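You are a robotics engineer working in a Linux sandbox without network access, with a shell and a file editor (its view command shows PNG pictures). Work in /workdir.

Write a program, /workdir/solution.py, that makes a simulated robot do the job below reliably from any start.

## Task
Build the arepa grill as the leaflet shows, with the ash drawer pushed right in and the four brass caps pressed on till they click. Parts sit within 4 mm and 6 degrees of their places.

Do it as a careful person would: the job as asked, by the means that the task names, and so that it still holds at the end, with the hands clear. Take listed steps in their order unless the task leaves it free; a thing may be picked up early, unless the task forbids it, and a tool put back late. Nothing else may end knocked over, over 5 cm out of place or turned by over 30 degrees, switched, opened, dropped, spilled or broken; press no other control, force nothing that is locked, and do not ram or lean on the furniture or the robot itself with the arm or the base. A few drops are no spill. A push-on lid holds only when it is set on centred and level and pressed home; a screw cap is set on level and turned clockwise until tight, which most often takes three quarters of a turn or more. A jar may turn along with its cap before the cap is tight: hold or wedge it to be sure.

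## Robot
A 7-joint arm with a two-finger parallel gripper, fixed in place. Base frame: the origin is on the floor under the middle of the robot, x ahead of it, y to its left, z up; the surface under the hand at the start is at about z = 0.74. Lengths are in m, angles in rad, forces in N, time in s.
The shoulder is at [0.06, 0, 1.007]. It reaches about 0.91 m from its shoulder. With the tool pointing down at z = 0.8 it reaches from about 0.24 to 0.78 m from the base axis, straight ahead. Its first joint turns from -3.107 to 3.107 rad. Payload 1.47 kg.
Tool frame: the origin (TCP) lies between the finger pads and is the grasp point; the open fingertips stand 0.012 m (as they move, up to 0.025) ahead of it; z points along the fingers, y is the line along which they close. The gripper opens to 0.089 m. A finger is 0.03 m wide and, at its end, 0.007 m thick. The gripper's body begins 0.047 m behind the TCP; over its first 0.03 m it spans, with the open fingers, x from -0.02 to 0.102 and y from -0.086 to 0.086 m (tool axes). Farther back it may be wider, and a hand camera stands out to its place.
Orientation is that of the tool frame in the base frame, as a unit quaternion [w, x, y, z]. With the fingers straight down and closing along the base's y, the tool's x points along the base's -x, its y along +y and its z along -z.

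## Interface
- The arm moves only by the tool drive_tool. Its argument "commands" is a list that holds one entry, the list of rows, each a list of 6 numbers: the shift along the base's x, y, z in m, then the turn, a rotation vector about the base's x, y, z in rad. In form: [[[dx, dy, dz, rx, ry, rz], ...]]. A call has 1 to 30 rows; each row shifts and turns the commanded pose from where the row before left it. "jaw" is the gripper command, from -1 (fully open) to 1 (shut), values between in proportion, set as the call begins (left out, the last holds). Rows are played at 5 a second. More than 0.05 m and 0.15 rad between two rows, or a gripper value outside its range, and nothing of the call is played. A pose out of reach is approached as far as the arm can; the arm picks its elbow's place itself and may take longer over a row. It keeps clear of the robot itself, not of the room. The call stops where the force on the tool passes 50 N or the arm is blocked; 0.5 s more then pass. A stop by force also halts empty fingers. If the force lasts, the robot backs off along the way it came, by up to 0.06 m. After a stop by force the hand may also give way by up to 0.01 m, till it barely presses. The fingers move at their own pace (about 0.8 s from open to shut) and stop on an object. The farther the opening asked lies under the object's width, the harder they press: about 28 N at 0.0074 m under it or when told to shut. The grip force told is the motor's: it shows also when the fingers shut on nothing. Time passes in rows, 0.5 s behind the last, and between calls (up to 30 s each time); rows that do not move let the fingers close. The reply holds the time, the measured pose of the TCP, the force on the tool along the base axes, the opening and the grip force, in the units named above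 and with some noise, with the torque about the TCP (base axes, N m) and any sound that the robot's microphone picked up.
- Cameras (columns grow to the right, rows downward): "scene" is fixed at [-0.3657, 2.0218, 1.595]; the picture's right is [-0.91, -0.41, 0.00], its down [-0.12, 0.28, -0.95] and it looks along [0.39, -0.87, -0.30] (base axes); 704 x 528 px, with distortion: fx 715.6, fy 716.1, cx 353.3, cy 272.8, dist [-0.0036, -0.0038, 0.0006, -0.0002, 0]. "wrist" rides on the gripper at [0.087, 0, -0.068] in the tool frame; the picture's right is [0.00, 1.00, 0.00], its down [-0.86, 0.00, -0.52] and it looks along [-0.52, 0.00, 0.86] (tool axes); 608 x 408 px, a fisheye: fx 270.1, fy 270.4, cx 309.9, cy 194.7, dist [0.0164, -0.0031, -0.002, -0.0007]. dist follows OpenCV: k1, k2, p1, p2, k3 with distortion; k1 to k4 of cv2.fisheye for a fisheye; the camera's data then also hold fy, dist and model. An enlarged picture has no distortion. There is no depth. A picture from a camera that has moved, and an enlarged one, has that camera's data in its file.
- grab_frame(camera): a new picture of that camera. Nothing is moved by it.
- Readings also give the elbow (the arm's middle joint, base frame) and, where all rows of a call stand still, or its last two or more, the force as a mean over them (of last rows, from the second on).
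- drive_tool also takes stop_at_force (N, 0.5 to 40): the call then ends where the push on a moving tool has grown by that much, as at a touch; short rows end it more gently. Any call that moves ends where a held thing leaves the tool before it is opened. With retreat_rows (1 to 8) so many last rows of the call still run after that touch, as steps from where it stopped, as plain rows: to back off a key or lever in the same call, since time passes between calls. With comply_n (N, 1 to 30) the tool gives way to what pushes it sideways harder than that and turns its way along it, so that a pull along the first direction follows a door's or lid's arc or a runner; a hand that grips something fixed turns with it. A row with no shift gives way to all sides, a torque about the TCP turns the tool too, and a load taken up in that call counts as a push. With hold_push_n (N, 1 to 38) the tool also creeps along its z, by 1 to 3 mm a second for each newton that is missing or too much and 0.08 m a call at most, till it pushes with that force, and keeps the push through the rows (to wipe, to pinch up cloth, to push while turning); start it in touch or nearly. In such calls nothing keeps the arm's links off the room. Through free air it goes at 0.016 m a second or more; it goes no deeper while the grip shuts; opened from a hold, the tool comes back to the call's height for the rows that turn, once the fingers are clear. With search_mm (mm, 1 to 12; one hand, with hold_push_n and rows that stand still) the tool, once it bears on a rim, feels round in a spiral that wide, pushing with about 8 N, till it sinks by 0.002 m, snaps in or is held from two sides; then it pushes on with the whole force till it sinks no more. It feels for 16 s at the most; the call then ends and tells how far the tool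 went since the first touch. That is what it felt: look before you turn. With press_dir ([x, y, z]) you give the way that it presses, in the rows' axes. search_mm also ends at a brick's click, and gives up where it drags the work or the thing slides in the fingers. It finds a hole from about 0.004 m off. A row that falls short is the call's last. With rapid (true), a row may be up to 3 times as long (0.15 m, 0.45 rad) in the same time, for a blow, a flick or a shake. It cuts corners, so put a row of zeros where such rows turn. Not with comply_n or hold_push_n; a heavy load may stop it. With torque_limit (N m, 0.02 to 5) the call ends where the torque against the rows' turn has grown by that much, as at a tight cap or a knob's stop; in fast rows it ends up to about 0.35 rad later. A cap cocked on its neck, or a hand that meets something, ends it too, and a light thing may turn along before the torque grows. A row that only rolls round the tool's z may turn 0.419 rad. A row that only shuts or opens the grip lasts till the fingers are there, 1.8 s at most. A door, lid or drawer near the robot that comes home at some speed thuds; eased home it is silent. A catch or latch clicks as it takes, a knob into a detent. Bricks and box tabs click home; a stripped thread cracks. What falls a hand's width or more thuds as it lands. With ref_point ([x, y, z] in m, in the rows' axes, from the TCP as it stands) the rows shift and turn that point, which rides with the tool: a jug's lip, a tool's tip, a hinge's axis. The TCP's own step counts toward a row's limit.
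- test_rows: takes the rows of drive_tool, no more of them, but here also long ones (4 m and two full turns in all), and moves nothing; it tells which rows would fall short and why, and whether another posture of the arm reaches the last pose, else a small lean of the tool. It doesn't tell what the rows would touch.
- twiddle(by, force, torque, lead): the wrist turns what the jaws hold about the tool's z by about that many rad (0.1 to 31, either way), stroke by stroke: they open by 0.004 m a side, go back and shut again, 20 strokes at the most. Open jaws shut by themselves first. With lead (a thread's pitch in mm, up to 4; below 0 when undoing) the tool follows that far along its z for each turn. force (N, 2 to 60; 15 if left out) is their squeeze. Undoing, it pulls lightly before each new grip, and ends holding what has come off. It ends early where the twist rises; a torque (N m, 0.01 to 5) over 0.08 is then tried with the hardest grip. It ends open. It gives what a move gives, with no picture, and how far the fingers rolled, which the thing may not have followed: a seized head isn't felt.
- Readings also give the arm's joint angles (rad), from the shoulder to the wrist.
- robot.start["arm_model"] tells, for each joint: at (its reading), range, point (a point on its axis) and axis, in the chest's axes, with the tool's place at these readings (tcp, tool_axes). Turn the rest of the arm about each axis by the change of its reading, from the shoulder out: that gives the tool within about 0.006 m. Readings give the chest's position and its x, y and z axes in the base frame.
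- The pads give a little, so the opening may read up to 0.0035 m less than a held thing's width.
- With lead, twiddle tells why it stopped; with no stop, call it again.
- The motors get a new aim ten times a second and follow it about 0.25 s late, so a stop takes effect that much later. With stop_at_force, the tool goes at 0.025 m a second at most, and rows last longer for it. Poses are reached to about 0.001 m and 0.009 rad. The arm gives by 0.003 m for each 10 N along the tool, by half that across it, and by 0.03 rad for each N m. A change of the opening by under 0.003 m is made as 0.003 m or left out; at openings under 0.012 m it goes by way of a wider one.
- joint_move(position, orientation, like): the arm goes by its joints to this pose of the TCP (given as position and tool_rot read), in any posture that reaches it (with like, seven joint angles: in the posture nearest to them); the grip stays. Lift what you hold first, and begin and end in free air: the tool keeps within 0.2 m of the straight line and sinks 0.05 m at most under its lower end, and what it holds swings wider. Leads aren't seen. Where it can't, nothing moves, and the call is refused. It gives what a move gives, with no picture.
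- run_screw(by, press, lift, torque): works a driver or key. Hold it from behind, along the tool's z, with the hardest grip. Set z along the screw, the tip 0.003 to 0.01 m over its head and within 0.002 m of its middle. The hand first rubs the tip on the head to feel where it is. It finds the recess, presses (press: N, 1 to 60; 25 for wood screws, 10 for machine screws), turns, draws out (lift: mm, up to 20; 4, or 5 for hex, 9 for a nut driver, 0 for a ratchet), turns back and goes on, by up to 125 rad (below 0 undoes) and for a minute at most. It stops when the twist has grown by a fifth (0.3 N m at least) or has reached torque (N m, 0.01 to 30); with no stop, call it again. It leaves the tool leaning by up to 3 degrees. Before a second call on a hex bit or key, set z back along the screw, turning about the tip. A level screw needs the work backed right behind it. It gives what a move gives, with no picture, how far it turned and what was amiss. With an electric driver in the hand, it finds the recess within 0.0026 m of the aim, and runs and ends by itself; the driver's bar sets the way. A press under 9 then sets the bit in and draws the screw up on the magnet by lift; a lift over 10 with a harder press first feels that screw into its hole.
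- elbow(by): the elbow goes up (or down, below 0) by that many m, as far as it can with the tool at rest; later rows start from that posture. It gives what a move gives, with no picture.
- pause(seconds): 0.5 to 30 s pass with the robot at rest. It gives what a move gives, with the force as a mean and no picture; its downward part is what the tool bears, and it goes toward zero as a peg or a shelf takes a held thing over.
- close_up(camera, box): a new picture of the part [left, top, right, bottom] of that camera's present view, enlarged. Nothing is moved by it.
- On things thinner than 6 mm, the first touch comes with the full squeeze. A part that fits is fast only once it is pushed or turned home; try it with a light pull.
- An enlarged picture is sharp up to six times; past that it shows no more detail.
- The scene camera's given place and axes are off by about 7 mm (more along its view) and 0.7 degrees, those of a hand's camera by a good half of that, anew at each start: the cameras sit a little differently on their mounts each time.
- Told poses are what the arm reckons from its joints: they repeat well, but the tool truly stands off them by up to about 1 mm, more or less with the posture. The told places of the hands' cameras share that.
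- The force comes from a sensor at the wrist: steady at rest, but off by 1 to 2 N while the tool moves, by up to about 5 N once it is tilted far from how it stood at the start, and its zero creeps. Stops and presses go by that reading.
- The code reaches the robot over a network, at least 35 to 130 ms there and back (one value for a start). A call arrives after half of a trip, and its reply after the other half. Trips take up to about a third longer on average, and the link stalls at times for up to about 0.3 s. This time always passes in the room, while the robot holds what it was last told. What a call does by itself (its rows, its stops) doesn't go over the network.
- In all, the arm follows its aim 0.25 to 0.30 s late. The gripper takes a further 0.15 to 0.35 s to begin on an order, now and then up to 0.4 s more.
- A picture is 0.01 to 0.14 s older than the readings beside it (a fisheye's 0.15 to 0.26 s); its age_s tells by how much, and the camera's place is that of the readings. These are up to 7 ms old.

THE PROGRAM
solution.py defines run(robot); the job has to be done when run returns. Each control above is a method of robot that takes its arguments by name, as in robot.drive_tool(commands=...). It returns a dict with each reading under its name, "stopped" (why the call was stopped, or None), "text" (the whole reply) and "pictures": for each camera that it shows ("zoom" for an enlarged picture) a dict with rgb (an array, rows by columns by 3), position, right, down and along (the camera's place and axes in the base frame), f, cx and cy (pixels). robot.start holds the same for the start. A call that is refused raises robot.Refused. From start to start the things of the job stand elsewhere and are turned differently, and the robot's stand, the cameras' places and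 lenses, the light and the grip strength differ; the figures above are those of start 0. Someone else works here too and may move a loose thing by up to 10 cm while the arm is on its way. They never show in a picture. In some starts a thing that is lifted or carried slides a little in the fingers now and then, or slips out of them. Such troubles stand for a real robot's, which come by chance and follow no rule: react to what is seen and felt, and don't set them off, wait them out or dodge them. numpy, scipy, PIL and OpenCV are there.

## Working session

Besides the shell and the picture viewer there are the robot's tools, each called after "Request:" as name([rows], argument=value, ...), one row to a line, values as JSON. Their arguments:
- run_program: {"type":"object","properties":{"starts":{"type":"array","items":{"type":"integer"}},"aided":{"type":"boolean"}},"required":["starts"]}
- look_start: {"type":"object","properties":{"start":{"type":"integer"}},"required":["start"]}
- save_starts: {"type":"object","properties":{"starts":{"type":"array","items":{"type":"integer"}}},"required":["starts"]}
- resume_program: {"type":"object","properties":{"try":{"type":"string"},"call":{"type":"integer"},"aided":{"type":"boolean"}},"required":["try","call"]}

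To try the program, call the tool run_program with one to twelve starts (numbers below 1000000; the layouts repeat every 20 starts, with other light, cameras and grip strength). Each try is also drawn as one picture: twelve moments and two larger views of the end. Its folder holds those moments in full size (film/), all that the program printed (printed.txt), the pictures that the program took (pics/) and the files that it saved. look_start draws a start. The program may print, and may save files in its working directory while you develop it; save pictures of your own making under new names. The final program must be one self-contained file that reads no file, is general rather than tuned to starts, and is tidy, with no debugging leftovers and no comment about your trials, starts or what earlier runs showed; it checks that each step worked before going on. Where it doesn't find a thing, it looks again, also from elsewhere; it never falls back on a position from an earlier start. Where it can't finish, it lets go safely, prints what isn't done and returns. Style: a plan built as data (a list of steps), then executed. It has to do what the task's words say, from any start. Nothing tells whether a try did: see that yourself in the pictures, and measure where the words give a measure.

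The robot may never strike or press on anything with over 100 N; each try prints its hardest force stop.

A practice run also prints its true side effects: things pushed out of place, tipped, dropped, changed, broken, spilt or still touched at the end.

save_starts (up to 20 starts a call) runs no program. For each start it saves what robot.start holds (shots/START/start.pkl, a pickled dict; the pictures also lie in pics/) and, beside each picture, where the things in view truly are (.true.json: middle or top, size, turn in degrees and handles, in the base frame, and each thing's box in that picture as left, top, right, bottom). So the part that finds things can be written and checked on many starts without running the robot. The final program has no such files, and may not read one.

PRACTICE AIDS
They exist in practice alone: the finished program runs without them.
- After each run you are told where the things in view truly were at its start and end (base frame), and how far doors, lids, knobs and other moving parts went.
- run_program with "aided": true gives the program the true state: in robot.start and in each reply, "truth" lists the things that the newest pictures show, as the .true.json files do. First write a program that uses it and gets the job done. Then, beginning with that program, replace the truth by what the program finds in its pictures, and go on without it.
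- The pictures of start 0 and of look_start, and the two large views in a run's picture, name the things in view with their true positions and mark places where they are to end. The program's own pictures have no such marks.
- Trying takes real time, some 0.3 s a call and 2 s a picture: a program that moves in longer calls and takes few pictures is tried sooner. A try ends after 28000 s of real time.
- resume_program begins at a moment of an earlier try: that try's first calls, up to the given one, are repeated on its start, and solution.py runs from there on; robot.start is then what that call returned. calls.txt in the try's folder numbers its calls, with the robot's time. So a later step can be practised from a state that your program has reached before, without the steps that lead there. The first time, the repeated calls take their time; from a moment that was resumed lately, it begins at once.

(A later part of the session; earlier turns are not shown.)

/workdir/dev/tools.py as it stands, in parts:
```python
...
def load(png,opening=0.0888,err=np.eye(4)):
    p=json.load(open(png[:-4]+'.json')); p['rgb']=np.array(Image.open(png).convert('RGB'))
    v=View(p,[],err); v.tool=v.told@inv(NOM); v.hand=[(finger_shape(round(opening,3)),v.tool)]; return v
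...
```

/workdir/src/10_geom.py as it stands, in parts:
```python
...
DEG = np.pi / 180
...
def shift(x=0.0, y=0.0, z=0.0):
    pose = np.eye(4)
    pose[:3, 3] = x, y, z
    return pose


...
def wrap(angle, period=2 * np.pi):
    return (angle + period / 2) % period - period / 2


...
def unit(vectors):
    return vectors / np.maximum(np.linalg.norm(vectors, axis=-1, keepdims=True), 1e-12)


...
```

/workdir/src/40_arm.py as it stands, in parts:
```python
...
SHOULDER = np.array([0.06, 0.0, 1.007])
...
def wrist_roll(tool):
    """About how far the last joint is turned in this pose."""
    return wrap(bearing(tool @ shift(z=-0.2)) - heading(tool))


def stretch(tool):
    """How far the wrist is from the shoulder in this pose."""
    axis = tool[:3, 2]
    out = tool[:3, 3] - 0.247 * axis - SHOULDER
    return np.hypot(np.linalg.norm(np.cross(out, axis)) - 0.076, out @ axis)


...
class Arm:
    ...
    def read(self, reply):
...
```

```bash
cd /workdir && cat > dev/j.py <<'EOF'
# python dev/j.py RUN_START from to -> joints per call
import sys,re,glob,numpy as np
t=open(glob.glob(f'/workdir/runs/{sys.argv[1]}*/texts.txt')[0]).read()
for b in re.split(r'^--',t,flags=re.M)[1:]:
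    n=int(b.split()[0]); j=re.search(r'joint angles: (.*)',b)
    if int(sys.argv[2])<=n<=int(sys.argv[3]) and j and b.split()[1] not in('grab_frame','close_up'):
        o=re.search(r'out of reach.*',b)
        print(n,b.split()[1][:6],re.search(r'position: (.*)',b)[1],np.degrees(eval(j[1])).round().astype(int).tolist(),re.search(r'elbow: (.*)',b)[1],o[0][44:150] if o else '')
EOF
python dev/j.py 017_start74 253 274; echo; python dev/j.py 017_start75 283 302; python - <<'EOF'
import pickle
s=pickle.load(open('/workdir/shots/0/start.pkl','rb'))
for j in s['arm_model']['joints'] if 'joints' in s['arm_model'] else [s['arm_model']]: print(j)
print({k:v for k,v in s['arm_model'].items() if k!='joints'})
EOF
cat runs/017_*/texts.txt | grep "out of reach" | sed 's/.*can: //; s/[0-9.]\+ m.*//; s/rows\? [0-9, to-]*//g' | sort | uniq -c | sort -rn | head
```

```text
254 drive_ [0.4637, -0.1118, 0.9799] [-11, -28, -4, 152, -4, 28, 3] [-0.03, 0.0139, 1.2901] 
256 drive_ [0.4637, -0.1118, 0.9799] [-11, -28, -4, 152, -4, 28, 3] [-0.03, 0.0139, 1.2901] 
257 drive_ [0.404, -0.2056, 0.8104] [46, -44, -100, 163, 2, -8, -76] [-0.049, -0.1859, 1.2129] 
259 drive_ [0.4048, -0.2052, 0.8105] [46, -44, -100, 163, 2, -8, -76] [-0.0479, -0.186, 1.2131] 
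260 drive_ [0.405, -0.2055, 0.8117] [46, -44, -99, 164, 2, -8, -75] [-0.0479, -0.185, 1.2131] 
261 drive_ [0.4048, -0.2056, 0.8107] [46, -44, -100, 164, 2, -8, -76] [-0.0479, -0.186, 1.213] 
262 drive_ [0.4441, -0.1978, 0.7699] [67, -50, -114, 157, 3, -18, -78] [0.01, -0.2379, 1.179] 
263 drive_ [0.4442, -0.1979, 0.7699] [67, -50, -114, 157, 3, -18, -78] [0.01, -0.2379, 1.179] 
264 drive_ [0.4434, -0.1984, 0.7951] [62, -46, -108, 159, 4, -15, -75] [-0.0019, -0.219, 1.1991] 
265 elbow [0.4441, -0.1984, 0.7951] [90, -31, -148, 147, -76, -28, 3] [0.088, -0.1892, 1.2353] an: row 1
266 drive_ [0.481, -0.204, 0.8194] [81, -58, -95, 124, -66, 69, -87] [0.071, -0.255, 1.16] 
267 drive_ [0.5156, -0.2093, 0.8361] [61, -74, -104, 137, -92, 24, -175] [-0.0358, -0.273, 1.0759] 
269 drive_ [0.5142, -0.2089, 0.8271] [61, -74, -105, 136, -93, 24, -175] [-0.034, -0.2741, 1.0741] 
270 drive_ [0.5132, -0.2084, 0.7992] [63, -76, -109, 135, -100, 22, -172] [-0.0282, -0.2789, 1.0611] 
271 drive_ [0.5132, -0.2084, 0.7992] [63, -76, -109, 135, -100, 22, -172] [-0.0282, -0.2789, 1.0611] 
272 drive_ [0.498, -0.2119, 0.816] [62, -64, -111, 138, -91, 12, -175] [-0.024, -0.263, 1.119] an: row 3 (row 3: joint 7 at its end (1 is at the shoulder); short by 0.013 m and 0.0 rad)
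273 drive_ [0.4986, -0.2116, 0.8196] [62, -63, -111, 138, -89, 11, -176] [-0.0208, -0.2609, 1.1261] an: row 1 (row 1: joint 7 at its end (1 is at the shoulder); short by 0.017 m and 0.0 rad)
274 drive_ [0.4986, -0.2116, 0.8224] [61, -64, -110, 138, -89, 13, -176] [-0.028, -0.2622, 1.118] an: row 1 (row 1: joint 7 at its end (1 is at the shoulder); short by 0.016 m and 0.0 rad)

284 drive_ [0.7368, 0.3629, 0.9024] [55, 50, -34, 77, 8, 28, 32] [0.2289, 0.189, 1.1631] 
285 drive_ [0.7372, 0.3638, 0.9013] [54, 50, -34, 76, 8, 29, 32] [0.2301, 0.1891, 1.1622] 
286 drive_ [0.7706, 0.3637, 0.8545] [48, 60, -31, 65, 9, 28, 32] [0.2631, 0.1891, 1.115] 
287 drive_ [0.7704, 0.364, 0.8545] [48, 60, -31, 65, 9, 28, 31] [0.2631, 0.1891, 1.115] 
288 drive_ [0.771, 0.3627, 0.8796] [48, 58, -31, 65, 9, 31, 31] [0.2609, 0.1849, 1.125] 
289 drive_ [0.4917, 0.0958, 0.994] [74, -37, -48, 143, -67, 54, 79] [0.058, -0.153, 1.262] 
291 drive_ [0.4862, 0.0977, 0.982] [72, -36, -47, 147, -72, 51, 84] [0.0521, -0.15, 1.2641] 
292 drive_ [0.486, 0.0969, 0.9819] [72, -37, -47, 147, -72, 51, 84] [0.0511, -0.1513, 1.264] 
293 drive_ [0.4867, 0.097, 0.8789] [76, -19, -61, 150, -88, 32, 103] [0.0881, -0.0772, 1.2931] 
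294 drive_ [0.486, 0.0968, 0.8789] [76, -19, -61, 150, -88, 32, 103] [0.0879, -0.0789, 1.293] 
295 drive_ [0.4515, 0.1061, 0.9245] [70, -34, -47, 155, -79, 46, 94] [0.0501, -0.14, 1.269] 
296 drive_ [0.4614, 0.1449, 0.9368] [76, -28, -46, 149, -74, 47, 96] [0.072, -0.112, 1.2832] 
298 drive_ [0.4613, 0.1448, 0.9367] [76, -28, -46, 149, -74, 47, 96] [0.071, -0.1121, 1.283] 
299 drive_ [0.5896, 0.3644, 0.9047] [174, -67, -98, 70, -65, 91, -27] [0.3359, 0.0241, 1.1159] 
301 drive_ [0.5995, 0.3639, 0.9027] [175, -74, -89, 67, -75, 97, -27] [0.345, 0.029, 1.0889] an: row 2 (row 2: joint 1 at its end (1 is at the shoulder); short by 0.021 m and 0.017 rad)
302 drive_ [0.5996, 0.3622, 0.9088] [175, -73, -89, 66, -75, 97, -27] [0.3442, 0.03, 1.092] an: row 1 (row 1: joint 1 at its end (1 is at the shoulder); short by 0.02 m and 0.0 rad)
{'at': [0.73793, 0.03735, 0.03002, 1.66958, -0.0014, 1.43449, -2.37365], 'range': [[-3.05433, 3.05433], [-2.02458, 2.05949], [-3.05433, 3.05433], [-0.05236, 3.15905], [-3.05433, 3.05433], [-1.65806, 3.10669], [-3.05433, 3.05433]], 'point': [[0.06, 0.0, 0.0], [0.06, 0.0, 0.0], [0.0681, 0.0074, 0.2928], [0.1058, 0.0438, 0.2908], [0.3575, 0.2868, 0.3211], [0.3575, 0.2868, 0.3211], [0.4122, 0.3396, 0.2241]], 'axis': [[0.0, 0.0, 1.0], [-0.6727, 0.7399, 0.0], [0.0276, 0.0251, 0.9993], [-0.6946, 0.7194, 0.0011], [0.7126, 0.6883, -0.1358], [-0.6948, 0.7192, -0.0003], [0.0003, -0.0002, -1.0]], 'slides': [False, False, False, False, False, False, False], 'tcp': [0.4123, 0.3396, 0.0743], 'tool_axes': [[-1.0, -0.0002, -0.0003], [-0.0002, 1.0, -0.0002], [0.0003, -0.0002, -1.0]]}
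{'at': [0.73793, 0.03735, 0.03002, 1.66958, -0.0014, 1.43449, -2.37365], 'range': [[-3.05433, 3.05433], [-2.02458, 2.05949], [-3.05433, 3.05433], [-0.05236, 3.15905], [-3.05433, 3.05433], [-1.65806, 3.10669], [-3.05433, 3.05433]], 'point': [[0.06, 0.0, 0.0], [0.06, 0.0, 0.0], [0.0681, 0.0074, 0.2928], [0.1058, 0.0438, 0.2908], [0.3575, 0.2868, 0.3211], [0.3575, 0.2868, 0.3211], [0.4122, 0.3396, 0.2241]], 'axis': [[0.0, 0.0, 1.0], [-0.6727, 0.7399, 0.0], [0.0276, 0.0251, 0.9993], [-0.6946, 0.7194, 0.0011], [0.7126, 0.6883, -0.1358], [-0.6948, 0.7192, -0.0003], [0.0003, -0.0002, -1.0]], 'slides': [False, False, False, False, False, False, False], 'tcp': [0.4123, 0.3396, 0.0743], 'tool_axes': [[-1.0, -0.0002, -0.0003], [-0.0002, 1.0, -0.0002], [0.0003, -0.0002, -1.0]]}
     36 
      6 (: joint 7 at its end (1 is at the shoulder); short by 
      5 (: joint 1 at its end (1 is at the shoulder); short by 
      1 (: joint 3, 5 at its end (1 is at the shoulder); short by 
```

```bash
cd /workdir && cat > /tmp/k.py <<'EOF'
exec(open('/workdir/dev/tools.py').read())
import re
print(np.ptp([pickle.load(open(f'shots/{s}/start.pkl','rb'))['chest position'] for s in range(20)],axis=0))
def posture(tools):
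    axis, place = tools[..., :3, 2], tools[..., :3, 3] - SHOULDER
    forearm = unit(place * [1, 1, 0])
    for _ in range(6):
        aside = unit(forearm - (forearm * axis).sum(-1, keepdims=True) * axis)
        wrist = place - 0.247 * axis - 0.076 * aside
        span = np.linalg.norm(wrist, axis=-1, keepdims=True)
        pitch = np.arcsin(wrist[..., 2:] / span) - np.arccos(np.clip((span ** 2 + 0.0347) / (0.7024 * span), -1, 1)) - 12.7 * DEG
        forearm = np.cos(pitch) * unit(wrist * [1, 1, 0]) + np.sin(pitch) * [0, 0, 1]
    return span[...,0], np.arccos((forearm*axis).sum(-1))*np.sign((forearm*aside).sum(-1)), np.arctan2(-(aside*tools[...,:3,1]).sum(-1),(aside*tools[...,:3,0]).sum(-1))
R=[];dur=[]
for d in sorted(glob.glob('runs/017_*')):
    t=open(d+'/texts.txt').read(); steps=[(int(m[2]),m[1]) for m in re.finditer(r'^== (.*?)(?: \d of \d)? c(\d+)',open(d+'/printed.txt').read(),flags=re.M)]; last=0
    for b in re.split(r'^--',t,flags=re.M)[1:]:
        n=int(b.split()[0]); j=re.search(r'joint angles: (.*)',b)
        if not j: continue
        c=float(re.search(r'clock: (.*)',b)[1])
        if b.split()[1]=='joint_move': dur.append(c-last)
        last=c
        T=shift(*eval(re.search(r'position: (.*)',b)[1])); T[:3,:3]=Rotation.from_quat(np.roll(eval(re.search(r'tool_rot: (.*)',b)[1]),-1)).as_matrix()
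        s,be,ro=posture(T); R.append((d[-2:],n,[x for k,x in steps if k<n][-1],np.degrees(eval(j[1])),s,be/DEG,ro/DEG,stretch(T),wrist_roll(T)/DEG))
print('joint_move n',len(dur),'dur',np.percentile(dur,[10,50,90]))
J=np.array([r[3] for r in R]); X=np.array([r[4:] for r in R]); ok=np.abs(J[:,2])<8
print('n',len(J),ok.sum(),'j3 pct',np.percentile(np.abs(J[:,2]),[25,50,75,90,97]))
for nm,e in (('j6',X[:,1]-J[:,5]),('j7',wrap(X[:,2]-J[:,6],360)),('old j7',wrap(X[:,4]-J[:,6],360)),('span-stretch',(X[:,0]-X[:,3])*1e3)): print(nm,np.percentile(e[ok],[0,5,50,95,100]).round(1),np.percentile(e,[0,5,50,95,100]).round(1))
for st in dict.fromkeys(r[2] for r in R):
    m=np.array([r[2]==st for r in R]); print(f'{st:28s} |j3|',np.percentile(np.abs(J[m,2]),[50,90,100]).round(),'j6',np.percentile(J[m,5],[0,3,50]).round(),'bend',np.percentile(X[m,1],[0,3]).round(),'j4',J[m,3].max().round(),'j1',np.abs(J[m,0]).max().round(),'j7',np.abs(J[m,6]).max().round(),'span',X[m,0].min().round(3),X[m,0].max().round(3))
EOF
python /tmp/k.py
```

```text
[0.0002 0.0004 0.0005]
joint_move n 32 dur [3.  3.5 3.9]
n 4520 1071 j3 pct [ 8.4225 18.6784 33.5753 46.5242 99.5228]
j6 [-26.3  -0.2   0.    0.3  17.1] [-34.   -6.6  -0.2   3.4  89.8]
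j7 [-175.    -3.    -0.     3.3  160.6] [-179.6  -18.4   -0.1   19.1  179.4]
old j7 [-98.   -8.7  -0.1   5.4 101.4] [-156.2  -21.1   -0.1   28.3  178. ]
span-stretch [-0.   0.   0.   4.7 97.9] [ -0.    0.    0.   23.8 127.3]
unfolding the arm            |j3| [ 4. 39. 61.] j6 [76. 77. 79.] bend [76. 77.] j4 129.0 j1 90.0 j7 155.0 span 0.389 0.517
finding the parts            |j3| [ 19.  57. 113.] j6 [12. 14. 48.] bend [12. 13.] j4 175.0 j1 86.0 j7 104.0 span 0.163 0.636
base                         |j3| [ 19.  41. 149.] j6 [17. 18. 41.] bend [16. 18.] j4 165.0 j1 162.0 j7 120.0 span 0.215 0.613
post                         |j3| [ 22.  56. 161.] j6 [-35. -16.  48.] bend [-11.  18.] j4 167.0 j1 162.0 j7 175.0 span 0.265 0.627
side panel                   |j3| [ 17.  47. 140.] j6 [11. 18. 56.] bend [14. 22.] j4 155.0 j1 149.0 j7 177.0 span 0.255 0.63
end panel                    |j3| [15. 40. 98.] j6 [26. 45. 60.] bend [29. 44.] j4 149.0 j1 175.0 j7 96.0 span 0.284 0.614
clearing the drawer's lane   |j3| [17. 38. 42.] j6 [26. 26. 52.] bend [25. 25.] j4 151.0 j1 30.0 j7 55.0 span 0.289 0.502
drawer                       |j3| [ 19.  46. 134.] j6 [-11.   0.  26.] bend [-33.   8.] j4 176.0 j1 124.0 j7 156.0 span 0.17 0.659
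grate                        |j3| [28. 43. 57.] j6 [20. 22. 56.] bend [19. 21.] j4 155.0 j1 49.0 j7 163.0 span 0.269 0.619
bar                          |j3| [17. 43. 61.] j6 [20. 22. 54.] bend [20. 21.] j4 149.0 j1 71.0 j7 68.0 span 0.293 0.621
cap                          |j3| [ 15.  53. 175.] j6 [-60.   9.  53.] bend [ 8. 20.] j4 166.0 j1 164.0 j7 172.0 span 0.197 0.638
withdrawing                  |j3| [ 7. 39. 48.] j6 [25. 26. 48.] bend [25. 26.] j4 151.0 j1 22.0 j7 21.0 span 0.29 0.518
```

```bash
cd /workdir && ls && wc -l src/*.py && ls /tmp/k.py /tmp/src_ctx9 2>&1; cp -r src /tmp/src_ctx10
```

```text
__pycache__
data
dev
mk.sh
mont.py
pics
runs
shots
show.py
solution.py
src
start0
   177 src/10_geom.py
   137 src/20_models.py
   220 src/30_vision.py
   151 src/35_bench.py
   178 src/37_search.py
   183 src/40_arm.py
   383 src/45_scene.py
   611 src/50_job.py
  2040 total
/tmp/k.py

/tmp/src_ctx9:
10_geom.py
20_models.py
30_vision.py
35_bench.py
37_search.py
40_arm.py
45_scene.py
50_job.py
```

```bash
cd /workdir && cat src/40_arm.py
```

```text
# ------------------------------------------------------------------------------------------ arm

FULL_OPENING = 0.0888
SHOULDER = np.array([0.06, 0.0, 1.007])
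CAMERA_SLANT = 31 * DEG
STILL = np.zeros(6)


class Trouble(Exception):
    """A step did not go as it should."""


def hand(point, yaw, lean=0.0):
    """A tool pose, fingers down. The camera is on the side that yaw points to; lean swings the
    fingers toward that side."""
    return flat(*point, yaw) @ turn(x=np.pi) @ turn(y=lean)


def heading(tool):
    """The yaw of a tool pose."""
    return np.arctan2(tool[0, 1], -tool[1, 1])


def bearing(pose):
    """The direction from the shoulder to a pose, seen from above."""
    return np.arctan2(pose[1, 3], pose[0, 3] - SHOULDER[0])


def wrist_roll(tool):
    """About how far the last joint is turned in this pose."""
    return wrap(bearing(tool @ shift(z=-0.2)) - heading(tool))


def stretch(tool):
    """How far the wrist is from the shoulder in this pose."""
    axis = tool[:3, 2]
    out = tool[:3, 3] - 0.247 * axis - SHOULDER
    return np.hypot(np.linalg.norm(np.cross(out, axis)) - 0.076, out @ axis)


WRIST = lathe((20, -46), (38, -33), (50, 0), sides=16) * MM


def arm_points(tool, opening):
    """Points on the hand and under the wrist, and how much room each one needs."""
    points, needed = hand_points(round(opening, 3))
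    axis, inward = tool[:3, 2], (SHOULDER - tool[:3, 3]) * [1, 1, 0]
    wrist = tool[:3, 3] - 0.247 * axis + 0.076 * unit(inward - (inward @ axis) * axis)
    return np.vstack([apply(tool, points), wrist + WRIST]), np.r_[needed, np.full(len(WRIST), 8 * MM)]


def handy(tools):
    """Whether tool poses lean little enough, and have the fingers about level with each other."""
    return (tools[..., 2, 2] < -np.cos(62 * DEG)) & (np.abs(tools[..., 2, 1]) < np.sin(28 * DEG))


def within_reach(tool):
    return 0.14 < stretch(tool) < 0.638 and abs(wrist_roll(tool)) < 163 * DEG


def pulled_in(tool):
    """The pose, shifted level toward the arm's base, or away from it, as far as the reach demands."""
    for _ in range(100):
        if 0.16 < stretch(tool) < 0.638:
            break
        tool = shift(*np.sign(0.4 - stretch(tool)) * 4 * MM * unit(tool[:2, 3] - SHOULDER[:2])) @ tool
    return tool


class Arm:
    """The robot's controls in terms of poses."""

    def __init__(self, robot):
        self.robot, self.sounds = robot, ""
        self.read(robot.start)
        self.aim = self.pose
        self.mount_error = np.eye(4)
        self.wide = View(robot.start["pictures"]["wrist"], [], self.mount_error)
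        self.mount = inv(self.pose) @ self.wide.told

    def read(self, reply):
        self.pose = shift(*reply["position"])
        self.pose[:3, :3] = Rotation.from_quat(np.roll(reply["tool_rot"], -1)).as_matrix()
        self.opening = reply["grip_width"]
        self.force, self.torque = np.array(reply.get("mean force", reply["wrist_force"])), reply["wrist_torque"]
        self.twisted, self.roll = abs(reply["joint angles"][2]) > 1.3, reply["joint angles"][-1]
        self.elbow, self.stopped, self.text = np.array(reply["elbow"]), reply["stopped"], reply["text"]
        self.sounds += reply.get("heard", "")

    def drive(self, rows, **options):
        """Plays the rows; tells whether all of them were played."""
        for first in range(0, len(rows), 30):
            some = rows[first:first + 30]
            self.read(self.robot.drive_tool(commands=[[list(map(float, row)) for row in some]], **options))
            if self.stopped or "out of reach" in self.text:
                self.aim = self.pose
                if self.stopped:
                    return False
                raise Trouble("a pose is out of reach")
            for row in some:
                self.aim = stepped(self.aim, row)
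        return True

    def rows_through(self, goals, pace):
        """Rows that lead through the poses, each leg eased in and out, within the wrist's roll."""
        rows, start, roll = [], self.aim, self.roll
        for goal in goals:
            swing = wrap(heading(goal) - heading(start))
            roll += wrap(wrist_roll(goal) - wrist_roll(start) + swing) - swing
            if abs(roll) > 185 * DEG:
                swing, roll = swing + np.sign(roll) * 2 * np.pi, wrap(roll)
            rest = step_between(start, stepped(goal, np.r_[0, 0, 0, 0, 0, -swing]))
            count = int(max(np.linalg.norm(rest[:3]) / 0.048, (abs(swing) + np.linalg.norm(rest[3:])) / 0.145) / pace) + 1
            shares = np.r_[0.5, np.ones(count - 1), 0.5] if count > 1 else np.ones(1)
            last = start
            for done in np.cumsum(shares) / shares.sum():
                here = stepped(stepped(start, rest * done), np.r_[0, 0, 0, 0, 0, swing * done])
                rows.append(step_between(last, here))
                last = here
            start = goal
        return rows

    def poses_through(self, goals, pace):
        return list(itertools.accumulate(self.rows_through(goals, pace), stepped, initial=self.aim))

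    def move(self, *goals, pace=1.0, opening=None):
        """Goes through free air and comes to rest."""
        options = {} if opening is None else {"jaw": 1 - 2 * opening / FULL_OPENING}
        if not self.drive(self.rows_through(goals, pace) + [STILL, STILL], **options):
            raise Trouble("the arm was stopped on its way")
        self.aim = self.pose

    def settle(self, goal):
        """Goes through free air to a pose near by, and corrects what is left over."""
        for _ in range(3):
            distance, angle = apart(self.pose, goal)
            if distance < 0.6 * MM and angle < 0.5 * DEG:
                break
            self.move(goal, pace=0.5)

    def feel(self, goal, force, stride=5 * MM, **options):
        """Goes straight and slowly toward a pose till the push has grown by force; tells whether
        it got there."""
        step = step_between(self.aim, goal)
        count = int(max(np.linalg.norm(step[:3]) / stride, np.linalg.norm(step[3:]) / 0.05)) + 1
        return self.drive([step / count] * count, stop_at_force=force, **options)

    def grip(self, opening):
        self.drive([STILL], jaw=1 - 2 * opening / FULL_OPENING)

    def lift_elbow(self):
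        """Brings the elbow back to the top, if it has swung out sideways."""
        out = turn(z=bearing(self.pose @ shift(z=-0.25)))
        if abs((self.elbow - SHOULDER) @ out[:3, 1]) > 0.1:
            self.read(self.robot.elbow(by=0.3))
            self.aim = self.pose

    def unfold(self, goal):
        """Goes to a pose with the elbow straight up, whatever the posture was."""
        like = [float(bearing(goal)), 0, 0, 1.5, 0, 1.5, float(wrist_roll(goal))]
        orientation = np.roll(Rotation.from_matrix(goal[:3, :3]).as_quat(), 1)
        self.read(self.robot.joint_move(position=goal[:3, 3].tolist(), orientation=orientation.tolist(), like=like))
        self.aim = self.pose

    def view(self, picture):
        return View(picture, [(finger_shape(round(self.opening, 3)), self.pose)], self.mount_error)

    def look(self):
        """The hand camera's whole picture."""
        self.wide = self.view(self.robot.grab_frame(camera="wrist")["pictures"]["wrist"])
        self.mount = inv(self.pose) @ self.wide.told
        return self.wide

    def look_at(self, points, margin=8):
        """An enlarged picture that holds the points."""
        size = np.array(self.wide.rgb.shape[1::-1])
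        pixels = self.wide.lens(apply(inv(self.pose @ self.mount @ self.mount_error), points))
        pixels = np.clip(pixels, self.wide.centre - 190, self.wide.centre + 190)
        middle = (pixels.min(axis=0) + pixels.max(axis=0)) / 2
        half = np.maximum(np.ptp(pixels, axis=0) / 2 + margin, 45)
        frame = np.r_[np.maximum(middle - half, 0), np.minimum(middle + half, size)]
        return self.view(self.robot.close_up(camera="wrist", box=[int(v) for v in frame])["pictures"]["zoom"])
```

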